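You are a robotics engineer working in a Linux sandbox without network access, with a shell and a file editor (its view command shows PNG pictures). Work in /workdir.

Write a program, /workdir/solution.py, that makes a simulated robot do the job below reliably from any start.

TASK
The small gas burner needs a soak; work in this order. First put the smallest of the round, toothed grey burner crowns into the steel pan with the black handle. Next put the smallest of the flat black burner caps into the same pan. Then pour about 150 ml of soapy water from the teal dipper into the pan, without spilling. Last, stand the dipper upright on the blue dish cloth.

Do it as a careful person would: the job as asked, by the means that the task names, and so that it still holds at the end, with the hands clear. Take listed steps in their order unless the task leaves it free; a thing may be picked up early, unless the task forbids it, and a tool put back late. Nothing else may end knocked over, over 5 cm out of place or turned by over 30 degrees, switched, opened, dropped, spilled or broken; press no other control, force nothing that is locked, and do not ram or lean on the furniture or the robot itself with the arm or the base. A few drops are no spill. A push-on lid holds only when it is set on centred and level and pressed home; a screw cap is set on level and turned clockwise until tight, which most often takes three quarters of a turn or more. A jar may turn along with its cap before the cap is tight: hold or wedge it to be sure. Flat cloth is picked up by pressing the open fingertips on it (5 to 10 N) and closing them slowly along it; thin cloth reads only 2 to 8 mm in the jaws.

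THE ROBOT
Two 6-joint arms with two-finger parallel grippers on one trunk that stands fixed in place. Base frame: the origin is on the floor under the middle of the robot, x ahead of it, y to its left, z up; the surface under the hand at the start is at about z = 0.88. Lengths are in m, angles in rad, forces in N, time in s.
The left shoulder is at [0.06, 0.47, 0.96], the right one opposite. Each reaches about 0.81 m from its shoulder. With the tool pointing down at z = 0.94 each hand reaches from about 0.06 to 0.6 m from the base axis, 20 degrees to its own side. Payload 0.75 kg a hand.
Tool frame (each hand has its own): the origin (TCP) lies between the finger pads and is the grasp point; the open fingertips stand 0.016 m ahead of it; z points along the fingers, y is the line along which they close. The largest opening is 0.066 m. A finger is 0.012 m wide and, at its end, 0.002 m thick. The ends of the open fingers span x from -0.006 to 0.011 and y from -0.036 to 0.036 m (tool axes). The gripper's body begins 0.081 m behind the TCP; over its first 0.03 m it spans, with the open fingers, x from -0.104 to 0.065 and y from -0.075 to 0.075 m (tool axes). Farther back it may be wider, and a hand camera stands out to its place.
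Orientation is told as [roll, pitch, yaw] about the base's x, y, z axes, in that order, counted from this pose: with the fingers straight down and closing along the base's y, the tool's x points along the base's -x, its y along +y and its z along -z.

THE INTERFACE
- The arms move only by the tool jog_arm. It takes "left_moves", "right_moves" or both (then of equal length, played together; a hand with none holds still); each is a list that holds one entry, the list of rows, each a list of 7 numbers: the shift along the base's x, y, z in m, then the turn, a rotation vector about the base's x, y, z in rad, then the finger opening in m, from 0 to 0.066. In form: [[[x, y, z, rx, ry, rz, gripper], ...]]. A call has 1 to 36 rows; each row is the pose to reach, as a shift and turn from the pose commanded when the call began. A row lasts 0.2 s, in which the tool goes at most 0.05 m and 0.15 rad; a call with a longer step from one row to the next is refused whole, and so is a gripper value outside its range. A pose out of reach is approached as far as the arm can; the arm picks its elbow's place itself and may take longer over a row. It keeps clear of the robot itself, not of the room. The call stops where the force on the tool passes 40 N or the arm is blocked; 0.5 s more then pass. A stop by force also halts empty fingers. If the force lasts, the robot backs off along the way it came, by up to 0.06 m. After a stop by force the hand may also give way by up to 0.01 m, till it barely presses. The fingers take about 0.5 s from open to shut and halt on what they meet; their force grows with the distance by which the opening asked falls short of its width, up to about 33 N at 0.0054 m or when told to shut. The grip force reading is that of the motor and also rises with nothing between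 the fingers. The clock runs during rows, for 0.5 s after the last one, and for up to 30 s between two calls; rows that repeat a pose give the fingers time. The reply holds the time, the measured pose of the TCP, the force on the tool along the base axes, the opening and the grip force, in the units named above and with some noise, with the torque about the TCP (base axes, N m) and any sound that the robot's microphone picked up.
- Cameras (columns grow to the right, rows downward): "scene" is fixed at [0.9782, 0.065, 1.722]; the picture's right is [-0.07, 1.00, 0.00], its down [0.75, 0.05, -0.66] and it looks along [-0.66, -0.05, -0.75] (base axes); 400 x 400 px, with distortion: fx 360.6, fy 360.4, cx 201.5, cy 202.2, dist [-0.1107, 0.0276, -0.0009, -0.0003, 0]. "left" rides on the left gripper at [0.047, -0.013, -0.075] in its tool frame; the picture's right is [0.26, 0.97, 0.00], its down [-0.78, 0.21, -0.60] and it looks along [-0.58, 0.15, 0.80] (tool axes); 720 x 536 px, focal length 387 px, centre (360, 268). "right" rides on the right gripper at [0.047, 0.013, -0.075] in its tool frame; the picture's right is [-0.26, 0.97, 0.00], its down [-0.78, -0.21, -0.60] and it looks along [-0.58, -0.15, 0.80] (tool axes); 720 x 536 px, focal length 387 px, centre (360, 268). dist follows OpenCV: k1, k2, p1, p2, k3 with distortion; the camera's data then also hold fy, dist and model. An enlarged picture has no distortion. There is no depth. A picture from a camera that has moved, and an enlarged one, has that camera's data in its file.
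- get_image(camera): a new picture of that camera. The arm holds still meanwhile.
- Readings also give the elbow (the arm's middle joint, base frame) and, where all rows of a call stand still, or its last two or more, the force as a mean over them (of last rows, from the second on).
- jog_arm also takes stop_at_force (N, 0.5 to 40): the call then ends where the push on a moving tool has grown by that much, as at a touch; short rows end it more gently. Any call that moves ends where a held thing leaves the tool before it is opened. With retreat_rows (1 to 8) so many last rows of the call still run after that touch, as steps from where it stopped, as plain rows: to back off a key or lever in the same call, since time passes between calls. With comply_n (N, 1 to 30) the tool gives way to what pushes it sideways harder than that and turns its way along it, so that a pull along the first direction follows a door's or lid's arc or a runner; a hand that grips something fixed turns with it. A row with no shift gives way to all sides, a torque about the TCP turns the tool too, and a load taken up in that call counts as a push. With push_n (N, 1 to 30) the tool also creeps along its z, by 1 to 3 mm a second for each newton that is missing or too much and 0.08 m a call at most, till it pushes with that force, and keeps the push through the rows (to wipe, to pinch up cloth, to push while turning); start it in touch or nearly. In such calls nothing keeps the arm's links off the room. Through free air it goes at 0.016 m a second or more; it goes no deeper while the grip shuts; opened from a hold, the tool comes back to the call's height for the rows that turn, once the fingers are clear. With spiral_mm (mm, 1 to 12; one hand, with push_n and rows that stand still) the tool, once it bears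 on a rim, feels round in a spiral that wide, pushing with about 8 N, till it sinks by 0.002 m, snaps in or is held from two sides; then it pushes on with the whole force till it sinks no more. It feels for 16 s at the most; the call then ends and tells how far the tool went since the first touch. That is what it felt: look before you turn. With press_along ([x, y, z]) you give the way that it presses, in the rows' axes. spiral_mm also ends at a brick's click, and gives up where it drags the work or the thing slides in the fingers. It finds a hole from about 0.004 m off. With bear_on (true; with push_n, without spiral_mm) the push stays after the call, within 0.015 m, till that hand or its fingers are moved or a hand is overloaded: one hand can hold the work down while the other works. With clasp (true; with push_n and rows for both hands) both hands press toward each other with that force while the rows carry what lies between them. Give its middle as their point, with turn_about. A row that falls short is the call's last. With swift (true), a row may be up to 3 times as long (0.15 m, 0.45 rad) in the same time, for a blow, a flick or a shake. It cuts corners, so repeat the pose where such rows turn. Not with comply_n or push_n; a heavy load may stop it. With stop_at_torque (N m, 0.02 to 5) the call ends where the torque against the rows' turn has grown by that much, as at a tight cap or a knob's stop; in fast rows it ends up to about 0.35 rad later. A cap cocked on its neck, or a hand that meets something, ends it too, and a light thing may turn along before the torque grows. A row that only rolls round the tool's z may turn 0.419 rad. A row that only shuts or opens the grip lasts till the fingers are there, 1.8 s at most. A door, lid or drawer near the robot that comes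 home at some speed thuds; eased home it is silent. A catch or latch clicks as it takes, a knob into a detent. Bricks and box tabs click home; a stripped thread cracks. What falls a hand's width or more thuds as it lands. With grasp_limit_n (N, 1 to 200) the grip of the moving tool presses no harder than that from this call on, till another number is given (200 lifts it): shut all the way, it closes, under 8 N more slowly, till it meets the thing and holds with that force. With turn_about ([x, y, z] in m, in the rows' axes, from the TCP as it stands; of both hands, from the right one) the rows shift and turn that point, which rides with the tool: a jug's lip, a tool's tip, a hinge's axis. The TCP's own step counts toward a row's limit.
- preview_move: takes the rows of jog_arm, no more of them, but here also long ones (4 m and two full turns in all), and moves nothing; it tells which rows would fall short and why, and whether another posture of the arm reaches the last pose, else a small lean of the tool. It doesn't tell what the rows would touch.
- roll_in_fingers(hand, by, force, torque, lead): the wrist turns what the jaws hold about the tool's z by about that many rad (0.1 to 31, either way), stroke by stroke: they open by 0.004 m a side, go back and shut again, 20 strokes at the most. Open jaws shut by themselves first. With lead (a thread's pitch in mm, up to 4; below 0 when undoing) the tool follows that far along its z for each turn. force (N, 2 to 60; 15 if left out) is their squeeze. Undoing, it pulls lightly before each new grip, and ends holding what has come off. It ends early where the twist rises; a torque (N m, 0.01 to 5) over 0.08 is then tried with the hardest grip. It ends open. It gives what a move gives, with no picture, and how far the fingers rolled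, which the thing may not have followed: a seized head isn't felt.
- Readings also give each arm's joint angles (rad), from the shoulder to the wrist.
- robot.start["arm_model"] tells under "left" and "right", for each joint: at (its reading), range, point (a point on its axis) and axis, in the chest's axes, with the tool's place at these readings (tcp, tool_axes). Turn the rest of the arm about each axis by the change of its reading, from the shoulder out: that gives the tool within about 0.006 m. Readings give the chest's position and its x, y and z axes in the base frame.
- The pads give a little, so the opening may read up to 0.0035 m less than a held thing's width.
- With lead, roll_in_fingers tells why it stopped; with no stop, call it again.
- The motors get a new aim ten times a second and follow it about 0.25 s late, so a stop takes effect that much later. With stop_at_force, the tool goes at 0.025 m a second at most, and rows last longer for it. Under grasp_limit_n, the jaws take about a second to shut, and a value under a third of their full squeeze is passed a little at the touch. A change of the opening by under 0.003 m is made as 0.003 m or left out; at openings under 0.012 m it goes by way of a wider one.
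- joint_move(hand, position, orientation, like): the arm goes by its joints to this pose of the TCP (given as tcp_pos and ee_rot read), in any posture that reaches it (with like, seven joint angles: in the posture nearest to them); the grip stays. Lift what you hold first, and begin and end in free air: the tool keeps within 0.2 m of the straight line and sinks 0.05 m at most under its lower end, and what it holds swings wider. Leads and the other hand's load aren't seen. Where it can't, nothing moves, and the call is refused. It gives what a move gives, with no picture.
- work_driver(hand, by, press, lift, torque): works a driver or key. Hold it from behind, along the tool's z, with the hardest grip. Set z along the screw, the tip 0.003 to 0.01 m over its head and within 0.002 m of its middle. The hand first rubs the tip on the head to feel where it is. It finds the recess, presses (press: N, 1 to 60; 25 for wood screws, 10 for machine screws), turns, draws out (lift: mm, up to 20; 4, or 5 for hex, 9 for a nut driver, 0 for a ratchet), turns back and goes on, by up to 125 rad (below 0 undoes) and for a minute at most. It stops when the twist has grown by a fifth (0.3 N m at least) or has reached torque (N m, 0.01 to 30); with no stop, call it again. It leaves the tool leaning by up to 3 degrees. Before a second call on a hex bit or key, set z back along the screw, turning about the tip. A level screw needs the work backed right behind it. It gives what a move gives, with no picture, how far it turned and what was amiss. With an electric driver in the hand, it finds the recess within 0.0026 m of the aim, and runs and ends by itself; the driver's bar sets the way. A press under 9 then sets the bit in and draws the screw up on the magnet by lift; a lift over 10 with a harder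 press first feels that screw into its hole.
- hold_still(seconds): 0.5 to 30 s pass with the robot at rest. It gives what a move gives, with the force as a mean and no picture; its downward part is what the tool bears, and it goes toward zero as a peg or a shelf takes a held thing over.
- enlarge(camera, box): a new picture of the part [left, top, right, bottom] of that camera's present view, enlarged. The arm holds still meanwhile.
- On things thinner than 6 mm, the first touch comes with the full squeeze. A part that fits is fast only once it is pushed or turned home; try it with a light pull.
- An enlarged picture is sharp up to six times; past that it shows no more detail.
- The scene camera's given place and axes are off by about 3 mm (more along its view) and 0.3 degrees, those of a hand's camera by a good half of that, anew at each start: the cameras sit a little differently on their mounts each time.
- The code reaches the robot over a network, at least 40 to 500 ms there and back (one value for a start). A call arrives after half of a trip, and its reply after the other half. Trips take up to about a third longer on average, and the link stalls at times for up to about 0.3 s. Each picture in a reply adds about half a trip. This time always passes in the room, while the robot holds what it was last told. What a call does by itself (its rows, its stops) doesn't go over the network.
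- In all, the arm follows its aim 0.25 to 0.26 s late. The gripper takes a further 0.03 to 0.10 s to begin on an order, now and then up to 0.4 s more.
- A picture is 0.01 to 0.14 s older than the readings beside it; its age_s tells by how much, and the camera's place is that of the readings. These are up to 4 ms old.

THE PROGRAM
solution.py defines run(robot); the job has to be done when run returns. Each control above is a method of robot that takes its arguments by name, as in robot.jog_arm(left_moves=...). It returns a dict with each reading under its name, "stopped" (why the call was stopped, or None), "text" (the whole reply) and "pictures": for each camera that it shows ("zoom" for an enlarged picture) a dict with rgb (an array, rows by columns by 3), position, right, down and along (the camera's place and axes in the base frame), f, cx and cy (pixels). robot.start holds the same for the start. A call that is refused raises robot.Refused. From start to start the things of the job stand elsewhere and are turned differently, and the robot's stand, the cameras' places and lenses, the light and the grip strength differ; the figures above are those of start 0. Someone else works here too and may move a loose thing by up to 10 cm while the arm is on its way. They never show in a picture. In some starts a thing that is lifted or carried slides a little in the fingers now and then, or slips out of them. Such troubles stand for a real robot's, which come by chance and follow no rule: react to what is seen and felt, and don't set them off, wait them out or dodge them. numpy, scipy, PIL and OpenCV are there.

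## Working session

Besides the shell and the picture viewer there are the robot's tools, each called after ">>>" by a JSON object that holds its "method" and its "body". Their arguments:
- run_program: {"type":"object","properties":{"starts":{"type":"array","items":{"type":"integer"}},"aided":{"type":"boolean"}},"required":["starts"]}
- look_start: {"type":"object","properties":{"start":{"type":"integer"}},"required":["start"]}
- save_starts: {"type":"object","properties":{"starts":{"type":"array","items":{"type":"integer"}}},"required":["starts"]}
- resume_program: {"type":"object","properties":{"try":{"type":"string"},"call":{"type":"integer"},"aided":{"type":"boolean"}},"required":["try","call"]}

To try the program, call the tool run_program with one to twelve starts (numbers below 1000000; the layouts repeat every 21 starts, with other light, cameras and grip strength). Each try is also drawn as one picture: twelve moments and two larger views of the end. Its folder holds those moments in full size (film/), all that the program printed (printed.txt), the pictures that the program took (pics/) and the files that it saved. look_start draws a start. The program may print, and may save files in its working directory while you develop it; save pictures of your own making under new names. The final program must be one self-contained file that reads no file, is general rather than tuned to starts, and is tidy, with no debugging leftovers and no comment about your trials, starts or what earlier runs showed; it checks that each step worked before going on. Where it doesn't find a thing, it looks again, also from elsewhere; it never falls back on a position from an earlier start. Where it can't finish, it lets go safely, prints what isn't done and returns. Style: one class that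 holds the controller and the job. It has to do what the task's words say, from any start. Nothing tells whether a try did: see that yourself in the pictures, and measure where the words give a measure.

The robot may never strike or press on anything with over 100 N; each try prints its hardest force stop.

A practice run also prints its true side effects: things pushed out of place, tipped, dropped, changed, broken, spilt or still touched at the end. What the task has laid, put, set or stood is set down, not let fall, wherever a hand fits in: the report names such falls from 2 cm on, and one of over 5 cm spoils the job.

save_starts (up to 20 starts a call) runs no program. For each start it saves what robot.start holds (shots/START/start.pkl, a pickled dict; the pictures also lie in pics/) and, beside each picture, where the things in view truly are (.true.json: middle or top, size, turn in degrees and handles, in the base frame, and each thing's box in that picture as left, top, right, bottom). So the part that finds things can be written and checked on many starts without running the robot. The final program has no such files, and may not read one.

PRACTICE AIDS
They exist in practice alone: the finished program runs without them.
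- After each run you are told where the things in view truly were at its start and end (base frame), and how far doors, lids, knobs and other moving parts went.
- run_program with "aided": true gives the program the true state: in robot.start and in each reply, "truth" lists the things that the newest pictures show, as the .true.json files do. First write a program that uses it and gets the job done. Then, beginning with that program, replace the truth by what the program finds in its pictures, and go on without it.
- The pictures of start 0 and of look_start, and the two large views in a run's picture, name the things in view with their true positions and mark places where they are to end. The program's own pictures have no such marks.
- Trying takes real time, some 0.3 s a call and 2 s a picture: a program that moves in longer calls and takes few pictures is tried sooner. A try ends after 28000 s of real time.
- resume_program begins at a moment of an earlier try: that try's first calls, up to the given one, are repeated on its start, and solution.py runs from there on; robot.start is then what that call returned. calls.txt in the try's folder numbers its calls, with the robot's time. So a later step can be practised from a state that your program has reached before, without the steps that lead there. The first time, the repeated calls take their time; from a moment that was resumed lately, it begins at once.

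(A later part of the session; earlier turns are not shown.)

```bash
cd /workdir && ls dev runs && wc -l dev/main.py dev/harness.py && sed -n 1,420p dev/main.py
```

```text
dev:
base.py
chk_scene.py
dbg.py
ed.py
geo.py
harness.py
kin.py
main.py
mont.py
p_head.py
shape.py
t1.py
t2.py
t3.py
t4.py
t5.py

runs:
003_start0
004_start0
005_start4
006_start8
007_start0
007_start8
008_start0
008_start1
008_start6
009_start0
010_start21
010_start22
010_start23
010_start24
010_start25
010_start26
010_start27
010_start28
010_start29
010_start30
010_start31
010_start32
011_start42
011_start43
  775 dev/main.py
   71 dev/harness.py
  846 total
"""Puts the small burner's crown and cap into the pan, pours 150 ml of soapy water on them
and stands the dipper on the dish cloth."""
from types import SimpleNamespace as Record

import cv2
import numpy as np
from numpy.linalg import inv, norm
from scipy.optimize import brentq, least_squares
from scipy.spatial.transform import Rotation

TABLE = 0.88
TRAVEL_HEIGHT = 1.06
OPEN = 0.066
WANTED_ML = 150.0
UP = np.array([0.0, 0.0, 1.0])
TOOL_DOWN = np.diag([-1.0, 1.0, -1.0])
JOINT_PLAY = np.array([0.002, 0.013, 0.007, 0.003, 0.004, 0.002])


# ------------------------------------------------------------------ geometry

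def turn(vector):
    return Rotation.from_rotvec(vector).as_matrix()


def turn_vector(matrix):
    return Rotation.from_matrix(matrix).as_rotvec()


def heading(angle):
    angle = np.asarray(angle, float)
    return np.stack([np.cos(angle), np.sin(angle), 0 * angle], -1)


def wrap(angle):
    return (angle + np.pi) % (2 * np.pi) - np.pi


def pose(position=(0, 0, 0), rotation=np.eye(3)):
    frame = np.zeros(np.broadcast_shapes(np.shape(position)[:-1], rotation.shape[:-2]) + (4, 4))
    frame[..., :3, :3], frame[..., :3, 3], frame[..., 3, 3] = rotation, position, 1
    return frame


def standing(position, yaw=0.0, height=TABLE):
    return pose([position[0], position[1], height], turn(UP * yaw))


def origin(frame):
    return frame[..., :3, 3]


def yaw_of(frame):
    return np.arctan2(frame[1, 0], frame[0, 0])


def lean_of(frame):
    return np.arccos(np.clip(abs(frame[2, 2]), 0, 1))


def apart(one, other):
    return norm(origin(one)[:2] - origin(other)[:2])


def apply(frame, points):
    return points @ np.swapaxes(frame[..., :3, :3], -1, -2) + origin(frame)[..., None, :]


def between(start, end, count=24):
    share = np.linspace(0, 1, count)[:, None]
    spin = turn_vector(end[:3, :3] @ start[:3, :3].T)
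    return pose(origin(start) + share * (origin(end) - origin(start)), turn(share * spin) @ start[:3, :3])


def rings(*radius_and_height, count=72):
    circle = heading(np.arange(count) * 2 * np.pi / count)
    return np.vstack([circle * radius + UP * height for radius, height in radius_and_height])


def finger(gap, side):
    """Corners of one finger's cross-sections from its tip to its root, in the tool's frame."""
    return np.array([[0.002 + edge * (0.007 + 0.31 * back), side * (gap / 2 + out), 0.016 - back]
                     for back in np.linspace(0, 0.072, 10) for edge in (-1, 1)
                     for out in (0.1 * back, 0.002 + 0.375 * back)])


def hand(gap):
    body = [[x, y, -0.078] for x in np.linspace(-0.104, 0.065, 9) for y in np.linspace(-0.075, 0.075, 7)]
    return np.vstack([finger(gap, -1), finger(gap, 1), body])


# ------------------------------------------------------------------ kinematics

def chain(arm, angles):
    """The tool's frames at rows of joint angles, and their Jacobians."""
    frame, axes, points = pose(np.zeros((len(angles), 3))), [], []
    for axis, point, angle in zip(arm.axes, arm.points, (angles - arm.home).T):
        axes.append(frame[:, :3, :3] @ axis)
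        points.append(frame[:, :3, :3] @ point + origin(frame))
        rotation = turn(angle[:, None] * axis)
        frame = frame @ pose(point - rotation @ point, rotation)
    frame, axes = frame @ arm.tool, np.stack(axes, 1)
    sweeps = np.cross(axes, origin(frame)[:, None] - np.stack(points, 1))
    return frame, np.concatenate([sweeps, 0.2 * axes], 2).transpose(0, 2, 1)


def true_tool(arm, angles):
    return pose(arm.shift) @ chain(arm, np.atleast_2d(angles) + arm.offsets)[0]


def solve(arm, frames):
    """Joint readings that truly bring the tool to the frames; not numbers where it cannot get."""
    frames = pose(-arm.shift) @ np.reshape(frames, (-1, 4, 4))
    angles = np.tile([0, 0, 1.3, 0, 1.5, 0.0], (len(frames), 1))
    way = origin(frames) - arm.points[1]
    angles[:, 0] = np.arctan2(way[:, 1], way[:, 0])
    for _ in range(30):
        reached, jacobian = chain(arm, angles)
        spin = turn_vector(frames[:, :3, :3] @ reached[:, :3, :3].transpose(0, 2, 1))
        miss = np.c_[origin(frames) - origin(reached), 0.2 * spin]
        if np.abs(miss).max() < 1e-5:
            break
        across = jacobian.transpose(0, 2, 1)
        step = np.linalg.solve(across @ jacobian + 1e-5 * np.eye(6), across @ miss[..., None])[..., 0]
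        angles += step / np.maximum(1, np.abs(step).max(1, keepdims=True) / 0.4)
    angles -= arm.offsets
    angles[:, 5] = wrap(angles[:, 5])
    angles[norm(miss, axis=1) > 1e-3] = np.nan
    return angles


def continuous(roll, angles):
    """Paths of joint angles with the wrist's roll going on from `roll` without a jump."""
    angles = angles.copy()
    steps = wrap(np.diff(angles[..., 5], axis=-1, prepend=roll))
    angles[..., 5] = roll + np.cumsum(steps, -1)
    return angles


def margin(arm, angles):
    """How far the joints stay from their stops."""
    return np.nan_to_num(np.minimum(angles - arm.limits[0], arm.limits[1] - angles).min(-1), nan=-1.0)


# ------------------------------------------------------------------ pictures

def view_of(picture):
    axes = Rotation.from_matrix(np.c_[picture['right'], picture['down'], picture['along']]).as_matrix()
    return Record(rgb=picture['rgb'], frame=pose(picture['position'], axes), dist=picture.get('dist', (0, 0)),
                  focal=np.array([picture['f'], picture.get('fy', picture['f'])]),
                  centre=np.array([picture['cx'], picture['cy']]),
                  free=np.pad(np.ones(np.subtract(picture['rgb'].shape[:2], 4), np.float32), 2))


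def project(view, points):
    local = (points - origin(view.frame)) @ view.frame[:3, :3]
    ray = local[..., :2] / np.maximum(local[..., 2:], 1e-3)
    square = np.minimum((ray ** 2).sum(-1, keepdims=True), 1.5)
    return ray * (1 + view.dist[0] * square + view.dist[1] * square ** 2) * view.focal + view.centre


def pixel_size(view, point):
    return norm(point - origin(view.frame)) / view.focal[0]


def sample(image, pixels):
    pixels = np.clip(pixels - 0.5, -1e4, 1e4).astype(np.float32)
    return cv2.remap(image, pixels[..., 0], pixels[..., 1], cv2.INTER_LINEAR, borderMode=cv2.BORDER_REPLICATE)


def cover(view, points, border):
    """Marks the part of a picture that a convex body hides."""
    hull = cv2.convexHull(np.int32(np.clip(project(view, points), -1e4, 1e4)))
    cv2.fillConvexPoly(view.free, hull, 0)
    cv2.polylines(view.free, [hull], True, 0, 2 * border)


def level_grid(middle, height, half, step):
    span = np.arange(-half, half + 1e-9, step)
    return np.stack(np.broadcast_arrays(middle[0] + span[:, None], middle[1] + span, height), -1)


def darkness(view):
    grey = view.rgb.mean(2, dtype=np.float32)
    return -grey / max(np.percentile(grey, 80), 30)


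def tealness(view):
    return view.rgb @ np.float32([-1, 2, -1]) / 120


def ring_score(image, free, radius, soft, signed):
    """How much of a circle of this radius (in cells) round each cell runs along an edge."""
    smooth = cv2.GaussianBlur(image, (0, 0), 1.0)
    slope = -np.gradient(smooth, axis=0) - 1j * np.gradient(smooth, axis=1)
    slope = free * slope / (np.abs(slope) + soft)
    span = np.arange(-int(radius) - 3, int(radius) + 4)
    offset = span[:, None] + 1j * span
    weight = np.exp(-0.5 * (np.abs(offset) - radius) ** 2)
    outward = offset / np.maximum(np.abs(offset), 1)
    terms = [(slope ** power, outward ** power * weight / weight.sum()) for power in ((1, 2) if signed else (2,))]
    return sum(cv2.filter2D(np.float32(part(field)), -1, np.float32(part(kernel)), borderType=cv2.BORDER_CONSTANT)
               for field, kernel in terms for part in (np.real, np.imag)) / len(terms)


def candidates(view, kind, middle, half):
    """Places within `half` of the middle where a thing of this kind may stand, the likeliest first."""
    step = 0.002
    cells = level_grid(middle, TABLE + kind.height, half + kind.radius + 0.01, step)
    pixels = project(view, cells)
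    image = cv2.GaussianBlur(kind.image(view), (0, 0), max(0.3, 0.4 * step / pixel_size(view, middle)))
    score = ring_score(sample(image, pixels), sample(view.free, pixels), kind.radius / step, kind.soft, kind.signed)
    score[np.abs(cells[..., :2] - middle[:2]).max(-1) > half] = 0
    best = (score >= cv2.dilate(score, np.ones((15, 15)))) & (score > 0.1)
    return cells[best][np.argsort(-score[best])]


def handle_direction(view, kind, place):
    """The direction in which a bar of the handle's colour leaves the vessel, and how clearly it does."""
    angles = np.arange(0, 2 * np.pi, 0.02)
    axis = np.linspace(*kind.handle, 30)[7:-4]
    bar = heading(angles)[:, None] * axis[:, :1] + UP * axis[:, 2:] + [*place[:2], TABLE]
    aside = heading(angles + np.pi / 2)[:, None]
    coloured = np.float32(kind.image(view) > kind.handle_tone)
    coloured = cv2.GaussianBlur(coloured, (0, 0), 0.003 / pixel_size(view, place))
    left, middle, right = (sample(coloured, project(view, bar + aside * shift)) for shift in (-0.022, 0, 0.022))
    free = sample(view.free, project(view, bar))
    score = (free * middle * (1 - 0.6 * np.maximum(left, right))).mean(1) + 0.3 * (free * middle).min(1)
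    score = cv2.GaussianBlur(np.tile(score, 3)[None], (0, 0), 3)[0, len(angles):-len(angles)]
    return wrap(angles[np.argmax(score)]), score.max()


def is_toothed(view, frame):
    image = cv2.GaussianBlur(darkness(view), (0, 0), max(0.7, 0.0005 / pixel_size(view, origin(frame))))
    circle = rings((0.018, CROWN.height + 0.005), count=240)
    profile = np.tile(sample(image, project(view, apply(frame, circle))[None]), 3)
    return np.median(np.abs(profile - cv2.GaussianBlur(profile, (0, 0), 4))) > 0.014


def outline(view, frame, parts):
    """Points on the outline of a thing made of convex parts: (own points, pixels, outward normals)."""
    hulls, found = [], []
    for cloud, count in parts:
        corners = project(view, apply(frame, cloud)).astype(np.float32)
        hull = cv2.convexHull(corners, returnPoints=False)[:, 0]
        hulls.append(corners[hull])
        hull = np.r_[hull, hull[0]]
        way = np.r_[0, np.cumsum(norm(np.diff(corners[hull], axis=0), axis=1))]
        stops = np.arange(count) * way[-1] / count
        points = np.stack([np.interp(stops, way, axis) for axis in cloud[hull].T], -1)
        pixels = project(view, apply(frame, points))
        along = np.roll(pixels, -1, 0) - np.roll(pixels, 1, 0)
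        found.append(np.c_[points, pixels, along[:, ::-1] * [1, -1] / (norm(along, axis=1, keepdims=True) + 1e-9)])
    found = np.array([row for own, rows in zip(hulls, found) for row in rows
                      if all(hull is own or cv2.pointPolygonTest(hull, tuple(row[3:5]), True) < -2 for hull in hulls)])
    return found[:, :3], found[:, 3:5], found[:, 5:]


def edge_offsets(image, pixels, normals, reach, signed):
    """How far along each normal the image falls off most steeply, and by how much it falls there."""
    steps = np.arange(-int(reach) - 3, int(reach) + 3.1, 0.5)
    profile = sample(image, pixels[:, None] + normals[:, None] * steps[:, None])
    fall = profile[:, :-6] - profile[:, 6:]
    if not signed:
        fall = cv2.GaussianBlur(np.abs(fall), (7, 1), 0)
    steps = steps[3:-3]
    best = np.argmax(fall * (1 - 0.4 * (steps / steps[-1]) ** 2), axis=1)
    height = fall[np.arange(len(fall)), best]
    weight = np.maximum(fall - 0.6 * height[:, None], 0) * (np.abs(steps - steps[best, None]) <= 2.5) + 1e-12
    return weight @ steps / weight.sum(1), height


def fit(view, kind, frame, spread, reach):
    """Moves a thing's outline onto the picture's edges, which lie within `reach` of it. `spread` tells how far
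    it may shift and turn. Returns its frame and the share of its outline that was found."""
    image = cv2.GaussianBlur(kind.image(view), (0, 0), 0.8)
    size, spread, change = pixel_size(view, origin(frame)), np.array(spread), np.zeros(6)

    def moved(x):
        return pose(origin(frame) + x[:3] * spread[:3], turn(x[3:] * spread[3:]) @ frame[:3, :3])

    def misses(x):
        return ((project(view, apply(moved(x), points)) - edges) * normals).sum(1)[seen] * size

    def cost(x):
        miss = misses(x) / max(reach / 5, 0.5 * size)
        return np.r_[np.sign(miss) * np.sqrt(np.log1p(miss ** 2)) * 0.7, x]

    for reach in np.geomspace(reach, 0.0015, 5):
        points, pixels, normals = outline(view, moved(change), kind.parts)
        offsets, falls = edge_offsets(image, pixels, normals, max(reach / size, 1.5), kind.signed)
        edges = pixels + normals * offsets[:, None]
        seen = (falls > kind.contrast) & (sample(view.free, edges[None])[0] > 0.99)
        change = least_squares(cost, change, max_nfev=12).x
    return moved(change), np.sum(np.abs(misses(change)) < max(0.0009, size)) / len(points)


# ------------------------------------------------------------------ the things

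CROWN = Record(name='crown', radius=0.023, height=0.015, top=0.02, handle=None, toothed=True, tips=0.003,
               image=darkness, signed=True, soft=0.04, contrast=0.06, share=0.45, tilt_error=1.0,
               parts=[(rings((0.0236, 0.012), (0.0236, 0.014), (0.0213, 0.02)), 60)])
CAP = Record(name='cap', radius=0.0265, height=0.003, top=0.005, handle=None, toothed=False, tips=-0.003,
             image=darkness, signed=True, soft=0.04, contrast=0.1, share=0.55, tilt_error=0.02,
             parts=[(rings((0.0265, 0.0008), (0.0265, 0.0035), (0.0251, 0.005)), 60)])
PAN = Record(name='pan', radius=0.068, height=0.071, top=0.072, inside=0.064, floor=0.004,
             handle=np.array([[0.08, 0, 0.06], [0.21, 0, 0.087]]), handle_tone=-0.42,
             image=darkness, signed=False, soft=0.01, contrast=0.03, share=0.45, tilt_error=0.05,
             parts=[(np.vstack([rings((0.0682, 0.071)), [[x, 40 * x * x - 0.076, 0.071] for x in (-.008, 0, .008)]]), 100)])
DIPPER = Record(name='dipper', radius=0.075, height=0.082, top=0.088, 
                handle=np.array([[0.08, 0, 0.078], [0.2, 0, 0.084]]), handle_tone=0.45,
                image=tealness, signed=True, soft=0.05, contrast=0.15, share=0.35, tilt_error=0.012,
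                parts=[(rings((0.0752, 0.079), (0.0752, 0.082), (0.074, 0.083)), 100),
                       (rings((0.071, 0.078), (0.0563, 0.0025), (0.0538, 0)), 100),
                       (np.array([[x, side * width, z] for x, width, heights in
                                  ((0.08, 0.011, (0.0745, 0.0825)), (0.19, 0.0131, (0.0815, 0.0863)))
                                  for side in (-1, 1) for z in heights]), 60)])
KINDS = {kind.name: kind for kind in (CROWN, CAP, PAN, DIPPER)}
CLOTH_SIDE = 0.2

# The hand takes the dipper's handle from its sides, leaning back so that the handle's end bears under the hand.
HANDLE_ROTATION = turn(UP * np.pi) @ turn([0, -0.5, 0]) @ TOOL_DOWN
HANDLE_GRIP = pose(np.array([0.11, 0, 0.082]) + 0.03 * HANDLE_ROTATION[:, 2], HANDLE_ROTATION)
DIPPER_BODY = np.vstack([rings((0.056, 0), (0.062, 0.03), (0.076, 0.08), count=24), rings((0.03, 0), count=8),
                         [[x, 0, 0.076] for x in np.linspace(0.09, 0.207, 8)]])
# A slow stream runs down the dipper's wall and leaves it at the foot, so foot and spout both go over the pan.
DIPPER_FOOT = np.array([0, -0.056, 0])


def water_below(tilt, point):
    """Millilitres that the dipper holds under a level through its own `point` when it is tilted to its spout."""
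    heights = np.arange(0.0025, 0.085, 0.001)
    radii = 0.0545 + 0.19 * heights
    cut = np.clip((point[1] + (point[2] - heights) / np.tan(max(tilt, 1e-3))) / radii, -1, 1)
    return 1000 * np.sum(radii ** 2 * (np.pi - np.arccos(cut) + cut * np.sqrt(1 - cut ** 2)))


def water_line(view, frame):
    """Height of the water over the dipper's foot at points round its wall; not numbers where it is hidden."""
    angles = np.radians(np.arange(-60, 241, 2.0))
    heights = np.arange(0.076, 0.025, -0.00025)
    wall = apply(frame, heading(angles)[:, None] * (0.0545 + 0.19 * heights)[:, None] + UP * heights[:, None])
    colours = sample(cv2.GaussianBlur(view.rgb.astype(np.float32), (0, 0), 0.8), project(view, wall))
    teal = colours[..., 0] < 0.55 * colours[..., 1]
    dry = np.clip(np.argmin(teal, axis=1), 0, len(heights) - 1)
    rows = np.arange(len(angles))
    toward = origin(view.frame) - origin(frame)
    facing = heading(angles) @ frame[:3, :3].T @ toward / norm(toward[:2]) < -0.35
    below = colours[rows, np.minimum(dry + 20, len(heights) - 1)].mean(1)
    good = facing & (dry > 4) & (below > 0.45 * np.median(below[facing]))
    return np.where(good, (wall[rows, dry, 2] - origin(frame)[2]) / frame[2, 2], np.nan)


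class Soak:
    """The controller of both arms and the job."""

    def __init__(self, robot):
        self.robot = robot
        self.left, self.right = self.describe('left'), self.describe('right')
        self.note(robot.start)
        self.scene = view_of(robot.start['pictures']['scene'])
        self.scene_shift = np.zeros(3)
        self.places, self.marks = {}, {}
        self.hold = None
        self.poured = 0.0

    # -------------------------------------------------------------- arms

    def describe(self, name):
        start = self.robot.start
        model, chest = start['arm_model'][name], np.array(start['chest position'])
        home, limits, points, axes = (np.delete(model[key], 2, 0) for key in ('at', 'range', 'point', 'axis'))
        limits[2, 0] = max(limits[2, 0], 0.25)
        read = pose(start[name + '_tcp_pos'], Rotation.from_euler('xyz', start[name + '_ee_rot']).as_matrix() @ TOOL_DOWN)
        return Record(name=name, home=home, limits=limits.T, points=points + chest, axes=axes / norm(axes, axis=1)[:, None],
                      tool=pose(model['tcp'] + chest, Rotation.from_matrix(np.transpose(model['tool_axes'])).as_matrix()),
                      mount=inv(read) @ view_of(start['pictures'][name]).frame, mount_shift=np.zeros(3),
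                      offsets=np.zeros(6), shift=np.zeros(3), sights=[], opening=OPEN, holding=None,
                      asked=np.delete(start[name + '_joint angles'], 2), slack=np.zeros(6))

    def note(self, reply):
        for arm in (self.left, self.right):
            arm.angles = np.delete(reply[arm.name + '_joint angles'], 2)
            arm.gap = reply[arm.name + '_finger_gap']
        return reply

    def tool(self, arm):
        return true_tool(arm, arm.angles)[0]

    def jog(self, arm, path):
        """One call through rows of joint angles. A joint that turns back is also asked to take up its play."""
        before, lag = arm.angles, arm.asked - arm.angles
        slack, anchor, aims = arm.slack, arm.angles, [arm.asked]
        for angles in path:
            moved = np.abs(angles - anchor) > 0.002
            slack = np.where(moved, np.sign(angles - anchor) * JOINT_PLAY, slack)
            anchor = np.where(moved, angles, anchor)
            aims.append(np.clip(angles + lag + slack - arm.slack, arm.limits[0] + 0.01, arm.limits[1] - 0.01))
        frames = chain(arm, np.array(aims + aims[-1:] * 2))[0]
        spins = turn_vector(frames[1:, :3, :3] @ frames[0, :3, :3].T)
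        rows = np.c_[origin(frames[1:]) - origin(frames[0]), spins, np.full(len(spins), arm.opening)]
        reply = self.note(self.robot.jog_arm(**{arm.name + '_moves': [rows.tolist()]}))
        arm.asked = arm.angles if reply['stopped'] else aims[-1]
        stuck = np.clip(arm.slack + arm.asked - arm.angles - lag, -JOINT_PLAY, JOINT_PLAY)
        arm.slack = np.where(np.abs(arm.angles - before) > 0.002, slack, stuck)
        return not reply['stopped']

    def follow(self, arm, path, speed=1.0):
        """Goes along a path of joint angles, easing in and out. False if the arm was stopped."""
        path = np.vstack([arm.angles, path])
        if np.isnan(path).any():
            raise RuntimeError(f'the {arm.name} arm does not reach there')
        path = np.clip(path, arm.limits[0] + 0.02, arm.limits[1] - 0.02)
        frames = chain(arm, path)[0]
        shifts = norm(np.diff(origin(frames), axis=0), axis=1)
        spins = norm(turn_vector(frames[1:, :3, :3] @ frames[:-1, :3, :3].transpose(0, 2, 1)), axis=1)
        way = np.r_[0, np.cumsum(np.maximum(shifts / 0.018, spins / 0.06) / speed + 1e-9)]
        calls = int(way[-1] // 32) + 1
        share = np.linspace(0, 1, int(way[-1] / calls) + 3)[1:]
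        for call in range(calls):
```

```bash
cd /workdir && sed -n 420,780p dev/main.py
```

```text
        for call in range(calls):
            stops = (call + share ** 2 * (3 - 2 * share)) * way[-1] / calls
            if not self.jog(arm, np.stack([np.interp(stops, way, joint) for joint in path.T], -1)):
                return False
        return True

    def move(self, arm, frame, speed=1.0, within=None):
        """Goes straight to the frame, and once or twice more if it comes to rest over `within` off it."""
        for _ in range(3):
            path = continuous(arm.angles[5], solve(arm, between(self.tool(arm), frame, 12)))
            if not self.follow(arm, path, speed):
                return False
            miss = inv(frame) @ self.tool(arm)
            if within is None or max(norm(origin(miss)), 0.1 * norm(turn_vector(miss[:3, :3]))) < within:
                break
        return True

    def travel(self, arm, frame):
        """Goes to the frame by way of a height that clears everything on the table."""
        raised = [pose(UP * max(0, TRAVEL_HEIGHT - stop[2, 3])) @ stop for stop in (self.tool(arm), frame)]
        stops = np.vstack([arm.angles, solve(arm, raised + [frame])])
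        stops = stops[~np.isnan(stops).any(1) | [False, False, False, True]]
        return self.follow(arm, np.vstack([np.linspace(a, b, 12) for a, b in zip(stops, stops[1:])]))

    def grip(self, arm, opening):
        arm.opening = float(np.clip(opening, 0, OPEN))
        self.note(self.robot.jog_arm(**{arm.name + '_moves': [[[0, 0, 0, 0, 0, 0, arm.opening]] * 5]}))

    def wait(self, seconds):
        self.note(self.robot.hold_still(seconds=seconds))

    def park(self, arm):
        self.travel(arm, pose([0.26, arm.points[1][1], 1.13], TOOL_DOWN))

    def clearance(self, points, ignore=(), in_pan=False):
        """How far each cloud of points stays from the things on the table."""
        gaps = [np.ones(points.shape[:-1])]
        for name, frame in self.places.items():
            kind, local = KINDS[name], apply(inv(frame), points)
            if name in ignore:
                continue
            radius = norm(local[..., :2], axis=-1)
            beside = kind.inside - radius if in_pan and kind is PAN else radius - kind.radius - 0.004
            above = local[..., 2] - kind.top
            gaps.append(np.hypot(np.maximum(beside, 0), np.maximum(above, 0)) + np.minimum(np.maximum(beside, above), 0))
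            if kind.handle is not None:
                root, end = kind.handle
                along = np.clip((local[..., :1] - root[0]) / (end[0] - root[0]), 0, 1)
                gaps.append(norm(local - root - along * (end - root), axis=-1) - 0.012)
        return np.min(gaps, axis=(0, -1))

    # -------------------------------------------------------------- seeing

    def overview(self):
        view = view_of(self.robot.get_image(camera='scene')['pictures']['scene'])
        view.frame = pose(self.scene_shift) @ view.frame
        return view

    def zoom(self, point, half):
        """An enlarged picture from the scene camera of what lies within `half` of the point."""
        size = self.scene.rgb.shape[0]
        width = int(np.clip(2 * half / pixel_size(self.scene, point), size / 6, size))
        corner = np.clip(project(self.scene, point) - width / 2, 0, size - width).astype(int).tolist()
        reply = self.robot.enlarge(camera='scene', box=corner + [corner[0] + width, corner[1] + width])
        view = view_of(reply['pictures']['zoom'])
        view.frame = pose(self.scene_shift) @ view.frame
        return view

    def camera(self, arm):
        return self.tool(arm) @ pose(arm.mount_shift) @ arm.mount

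    def hand_view(self, arm):
        view = view_of(self.robot.get_image(camera=arm.name)['pictures'][arm.name])
        view.frame = self.camera(arm)
        for side in (-1, 1):
            cover(view, apply(self.tool(arm), finger(arm.gap, side)), 12)
        if arm.holding:
            cover(view, apply(self.tool(arm), rings((0.03, 0), (0.03, 0.02))), 12)
        return view

    @staticmethod
    def spot(view, kind, near, half, spread, yaw=None, height=TABLE):
        """The frame of a thing of this kind within `half` of `near` in the picture, or None."""
        lowered = Record(**{**vars(view), 'frame': pose(UP * (TABLE - height)) @ view.frame})
        for place in candidates(lowered, kind, near, half)[:4]:
            direction, clear = (0.0, 1.0) if kind.handle is None else handle_direction(view, kind, place)
            if clear < 0.4:
                if yaw is None:
                    continue
                direction = yaw
            frame, share = fit(view, kind, standing(place, direction, height), spread, 0.005)
            if share > kind.share and (kind.handle is not None or is_toothed(view, frame) == kind.toothed):
                return frame
        return None

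    def look_for(self, kind, near, half):
        """Looks with the scene camera; what it finds also serves the hands as a landmark."""
        on_table = (0.01, 0.01, 1e-6, 1e-6, 1e-6, 0.05)
        known = self.places.get(kind.name)
        view = self.zoom(np.r_[near[:2], TABLE + kind.top / 2], half + (0.04 if kind.handle is None else 0.17))
        frame = self.spot(view, kind, near, half, on_table, None if known is None else yaw_of(known))
        if frame is not None:
            mark = self.marks.get(kind.name)
            if mark is None or norm(mark.place - origin(frame)) > 0.004:
                self.marks[kind.name] = Record(place=origin(frame), error=0.002)
            self.places[kind.name] = frame
        return frame is not None

    def find(self, kind):
        """Finds a thing wherever it stands: near its last place, in the whole scene, and else with the hands."""
        if kind.name in self.places and self.look_for(kind, origin(self.places[kind.name]), 0.03):
            return
        for _ in range(2):
            places = candidates(self.overview(), kind, np.array([0.5, 0, TABLE]), 0.6)
            places = [place for place in places if 0.2 < place[0] < 0.75 and not self.in_pan(place, kind)]
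            if any(self.look_for(kind, place, 0.02) for place in places[:8]):
                return
            self.park(self.left)
            self.park(self.right)
        for arm in (self.left, self.right) if kind is DIPPER else (self.right, self.left):
            for reach, angle in ((r, a) for r in (0.3, 0.48) for a in (0.1, 0.5, 0.9)):
                middle = arm.points[1] + reach * heading(-angle * np.sign(arm.points[1][1]))
                if self.peer(arm, np.r_[middle[:2], TABLE], 0.22) and self.sight(arm, kind, middle, 0.15):
                    return
            self.park(arm)
        raise RuntimeError(f'the {kind.name} is nowhere to be seen')

    def in_pan(self, place, kind):
        return kind is not PAN and 'pan' in self.places and norm((place - origin(self.places['pan']))[:2]) < PAN.radius

    def peer(self, arm, point, distance, twist=0.0, lean=0.2):
        """Brings the hand where its camera sees the point between the fingertips."""
        outward = np.arctan2(*(point - arm.points[1])[1::-1])
        leans = lean + np.arange(0, 0.7, 0.1)
        rotations = turn(UP * outward) @ turn(leans[:, None] * [0, -1, 0]) @ turn(UP * twist) @ TOOL_DOWN
        frames = pose(point - rotations @ [0.03 - 0.4 * distance, 0, distance], rotations)
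        good = margin(arm, solve(arm, frames)) > 0.1
        return good.any() and self.travel(arm, frames[np.argmax(good)])

    def sight(self, arm, kind, near=None, half=0.12):
        """Looks for a thing with the hand's camera, and learns from it how the arm's readings err."""
        known, sure = self.places.get(kind.name), len(arm.sights) >= 3
        tilt = 0.02 if sure or kind is CROWN else 0.07
        spread = (0.01, 0.01, 0.004 if sure else 0.015, tilt, tilt, 0.05)
        view = self.hand_view(arm)
        frame = self.spot(view, kind, origin(known) if near is None else near, half, spread,
                          None if known is None else yaw_of(known))
        if frame is None or self.in_pan(origin(frame), kind):
            return False
        mark = self.marks.get(kind.name)
        if mark is None or norm((mark.place - origin(frame))[:2]) > (0.012 if sure else 0.06):
            mark = self.marks[kind.name] = Record(place=origin(standing(origin(frame))), error=0.03)
        seen = inv(view.frame) @ frame
        arm.sights.append(Record(angles=arm.angles, seen=seen, mark=mark, kind=kind))
        self.calibrate(arm)
        frame = self.camera(arm) @ seen
        self.places[kind.name] = standing(origin(frame), yaw_of(frame), (frame[2, 3] + TABLE) / 2)
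        return True

    @staticmethod
    def calibrate(arm):
        """Fits the offsets of the arm's joints, foot and camera to all that its camera has seen."""
        marks = list({id(sight.mark): sight.mark for sight in arm.sights}.values())
        which = [[id(mark) for mark in marks].index(id(sight.mark)) for sight in arm.sights]
        angles, seen = (np.array([getattr(sight, key) for sight in arm.sights]) for key in ('angles', 'seen'))
        middles = np.array([pose(UP * sight.kind.height) for sight in arm.sights])
        errors = 0.001 + 0.004 * norm(origin(seen), axis=1)[:, None]
        tilt_errors = np.array([[sight.kind.tilt_error] for sight in arm.sights])
        spread = np.r_[0.015, 0.015, 0.015, 0.05, 0.05, 0.02, 0.01, 0.01, 0.004, [0.0015] * 3]

        def cost(x):
            arm.offsets, arm.shift, arm.mount_shift = np.split(x[:12] * spread, [6, 9])
            places = np.array([mark.place + np.r_[shift * mark.error, 0]
                               for mark, shift in zip(marks, x[12:].reshape(-1, 2))])
            found = true_tool(arm, angles) @ pose(arm.mount_shift) @ arm.mount @ seen @ middles
            misses = (origin(found) - origin(middles) - places[which]) / errors
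            return np.r_[x, misses.ravel(), (found[:, :2, 2] / tilt_errors).ravel()]

        cost(least_squares(cost, np.zeros(12 + 2 * len(marks)), loss='soft_l1', f_scale=1.5).x)

    def learn_arm(self, arm, kind, distance):
        """Looks at a thing from three sides, so that the arm's error is known before the hand goes near."""
        for twist, lean, more in ((0.0, 0.2, 0.05), (1.1, 0.4, 0.0), (-1.1, 0.1, 0.02)):
            if self.peer(arm, origin(self.places[kind.name]) + UP * kind.height, distance + more, twist, lean):
                self.sight(arm, kind)

    def find_cloth(self):
        """The middle of the blue cloth as the scene camera shows it now, or None."""
        view = self.overview()
        cells = level_grid((0.55, 0), TABLE, 0.55, 0.004)
        colours = sample(view.rgb * view.free[..., None], project(view, cells))
        shade = colours.mean(2)
        white = np.median(colours[shade > np.percentile(shade[shade > 0], 60)], axis=0)
        red, green, blue = np.moveaxis(colours / white, 2, 0)
        mask = (red < 0.72 * blue) & (red > 0.45 * blue) & (green < 0.93 * blue) & (blue > 0.3)
        count, labels, stats, _ = cv2.connectedComponentsWithStats(cv2.morphologyEx(np.uint8(mask), cv2.MORPH_OPEN, np.ones((3, 3))))
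        if count < 2:
            return None
        patch = cells[labels == 1 + np.argmax(stats[1:, cv2.CC_STAT_AREA])]
        middle, sides, _ = cv2.minAreaRect(np.float32(patch[:, :2]))
        return np.r_[middle, TABLE] if np.abs(np.subtract(sides, CLOTH_SIDE)).max() < 0.035 else None

    # -------------------------------------------------------------- crown and cap

    def plan_pinch(self, kind):
        """The tool's frame for taking a part from the table, with level fingertips clear of its neighbours."""
        arm, place = self.right, origin(self.places[kind.name])
        yaws, pitches = (grid.ravel() for grid in np.meshgrid(np.arange(-12, 12) * np.pi / 12, np.arange(-4, 5) * 0.15))
        rotations = turn(yaws[:, None] * UP) @ turn(pitches[:, None] * [0, 1, 0]) @ TOOL_DOWN
        lowest = np.sign(-rotations[:, 2, 0].round(3))
        tips = np.c_[0.002 + 0.004 * lowest, 0 * lowest, 0 * lowest + 0.016]
        frames = pose(place + UP * kind.tips, rotations) @ pose(-tips)
        angles = solve(arm, frames)
        reach = np.minimum(margin(arm, angles), margin(arm, solve(arm, pose(UP * 0.09) @ frames)))
        room = self.clearance(apply(frames, hand(OPEN)), ignore=[kind.name])
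        score = 30 * np.minimum(room, 0.03) + 3 * np.minimum(reach, 0.2) - np.abs(pitches)
        score -= 0.05 * np.abs(np.nan_to_num(angles[:, 5]))
        best = np.argmax(np.where(reach > 0.03, score, -np.inf))
        if reach[best] <= 0.03 or room[best] < -0.003:
            raise RuntimeError(f'the hand cannot get at the {kind.name}')
        return inv(pose(place)) @ frames[best]

    def close_in(self, arm, kind, grasp, offsets):
        """Goes down to a thing step by step, looking after each step. False if it is no longer where it was."""
        for number, offset in enumerate(offsets):
            before = self.places[kind.name]
            goal = pose(offset) @ grasp(before)
            if not ((number or self.travel(arm, goal)) and self.move(arm, goal, 0.5, 0.003)):
                return False
            if not self.sight(arm, kind) or apart(before, self.places[kind.name]) > 0.015:
                return False
        return True

    def rise(self, arm, height=0.09):
        self.move(arm, pose(UP * height) @ self.tool(arm), 0.6)

    def holds(self, arm, kind):
        return abs(arm.gap - 2 * kind.radius) < 0.009

    def pick(self, kind):
        """One try at taking the part from the table."""
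        arm = self.right
        self.grip(arm, OPEN)
        self.find(kind)
        pinch = self.plan_pinch(kind)

        def grasp(place):
            return pose(origin(place)) @ pinch

        if self.close_in(arm, kind, grasp, [UP * 0.11, UP * 0.06, UP * (kind.top + 0.012 - kind.tips)]):
            goal = grasp(self.places[kind.name])
            self.move(arm, pose(UP * (kind.top + 0.008 - kind.tips)) @ goal, 0.3, 0.0012)
            self.move(arm, goal, 0.3)
            if self.tool(arm)[2, 3] - goal[2, 3] > 0.002 - min(kind.tips, 0):
                self.move(arm, goal, 0.3)
            self.grip(arm, 0)
            if self.holds(arm, kind):
                arm.holding = kind
                self.hold = inv(self.tool(arm)) @ pose(origin(self.tool(arm) @ inv(pinch)) * [1, 1, 0] + UP * TABLE)
                del self.places[kind.name]
            else:
                self.grip(arm, OPEN)
        if self.tool(arm)[2, 3] < 1.0:
            self.rise(arm, 1.0 - self.tool(arm)[2, 3])
        return self.still_holds(kind)

    def still_holds(self, kind):
        if not self.holds(self.right, kind):
            self.right.holding = None
        return self.right.holding is kind

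    def plan_setting(self, kind):
        """The tool's frame for letting a part go just over the pan's floor, beside what lies there already.
        The hand leans so that its fingers, which widen upward, stay clear of the rim."""
        arm, pan = self.right, origin(self.places['pan'])
        aside = np.arctan2(*(pan - arm.points[1])[1::-1]) + np.pi / 2
        other = self.places.get('crown') if kind is CAP else None
        directions = aside + (np.array([0, np.pi]) if other is None else np.arange(12) * np.pi / 6)
        spots = np.vstack([heading(directions) * radius for radius in (0, 0.012, 0.02, 0.026, 0.032)])
        worth = norm(spots, axis=1) if other is None else np.minimum(norm((pan + spots - origin(other))[:, :2], axis=1), 0.057)
        leans = np.array([[x, y, 0] for x in np.arange(-4, 5) * 0.09 for y in np.arange(-4, 5) * 0.09 if np.hypot(x, y) < 0.37])
        rotations = (turn(leans)[:, None] @ turn(np.arange(18)[:, None] * UP * np.pi / 9) @ TOOL_DOWN).reshape(-1, 3, 3)
        body = np.vstack([hand(2 * kind.radius + 0.006), apply(self.hold, rings((kind.radius, kind.top - 0.012 * (kind is CROWN)), (0.01, 0), count=12))])
        turned = pose(-rotations @ origin(self.hold) * [1, 1, 0], rotations)
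        turned[:, 2, 3] = TABLE + PAN.floor + 0.004 - apply(turned, body)[..., 2].min(1)
        frames = np.array([pose(pan * [1, 1, 0] + spot) @ turned for spot in spots])
        room = np.array([self.clearance(apply(row, body), ignore=['crown', 'cap'], in_pan=True) for row in frames])
        score = worth[:, None] + 2.5 * np.minimum(room, 0.005) - 0.008 * np.repeat(norm(leans, axis=1), 18)
        order = np.argsort(-score.ravel())
        for batch in np.array_split(order[:6000], 20):
            ends = frames.reshape(-1, 4, 4)[batch]
            reach = np.minimum(margin(arm, solve(arm, ends)), margin(arm, solve(arm, ends @ pose(-UP * 0.1))))
            if reach.max() > 0.06:
                return pose(-pan) @ ends[np.argmax(reach > 0.06)]
        raise RuntimeError('the hand cannot get into the pan')

    def set_in_pan(self, kind):
        """Carries the part into the pan and lets it go there. False if it was lost on the way."""
        arm = self.right
        for _ in range(4):
            self.find(PAN)
            pan, setting = self.places['pan'], self.plan_setting(kind)
            goal = pose(origin(pan)) @ setting
            self.travel(arm, goal @ pose(-UP * 0.1))
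            self.move(arm, goal @ pose(-UP * 0.085), 0.5, 0.002)
            if not self.still_holds(kind):
                return False
            if self.look_for(PAN, origin(pan), 0.12) and apart(pan, self.places['pan']) > 0.005:
                continue
            self.move(arm, goal @ pose(-UP * 0.03), 0.4, 0.002)
            self.move(arm, goal, 0.3, 0.003)
            self.grip(arm, 2 * kind.radius + 0.007)
            arm.holding = None
            self.move(arm, goal @ pose(-UP * 0.1), 0.4)
            return True
        raise RuntimeError('the pan does not stay in place')

    def lies_in_pan(self, kind):
        """Looks into the pan for the part, from another side if need be."""
        arm = self.right
        self.grip(arm, OPEN)
        for twist in (0.0, 1.2, -1.2):
            if self.peer(arm, origin(self.places['pan']), 0.2, twist, 0.15):
                self.sight(arm, PAN)
                spread = (0.01, 0.01, 0.008, 0.15, 0.15, 0.05)
                frame = self.spot(self.hand_view(arm), kind, origin(self.places['pan']), 0.045, spread, height=TABLE + PAN.floor)
                if frame is not None:
                    self.places[kind.name] = frame
                    return True
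        return False

    def put_in_pan(self, kind):
        for _ in range(6):
            if self.pick(kind) and self.set_in_pan(kind) and self.lies_in_pan(kind):
                return
        raise RuntimeError(f'the {kind.name} could not be put into the pan')

    # -------------------------------------------------------------- the job

    def survey(self):
        self.park(self.left)
        for kind in (PAN, DIPPER, CAP, CROWN):
            self.find(kind)
        self.learn_arm(self.right, CAP, 0.15)
        if self.peer(self.right, origin(self.places['pan']), 0.2, 0.0, 0.15):
            self.sight(self.right, PAN)

    def run(self):
        self.survey()
        self.put_in_pan(CROWN)
        self.put_in_pan(CAP)
        self.park(self.right)


def run(robot):
    Soak(robot).run()
```

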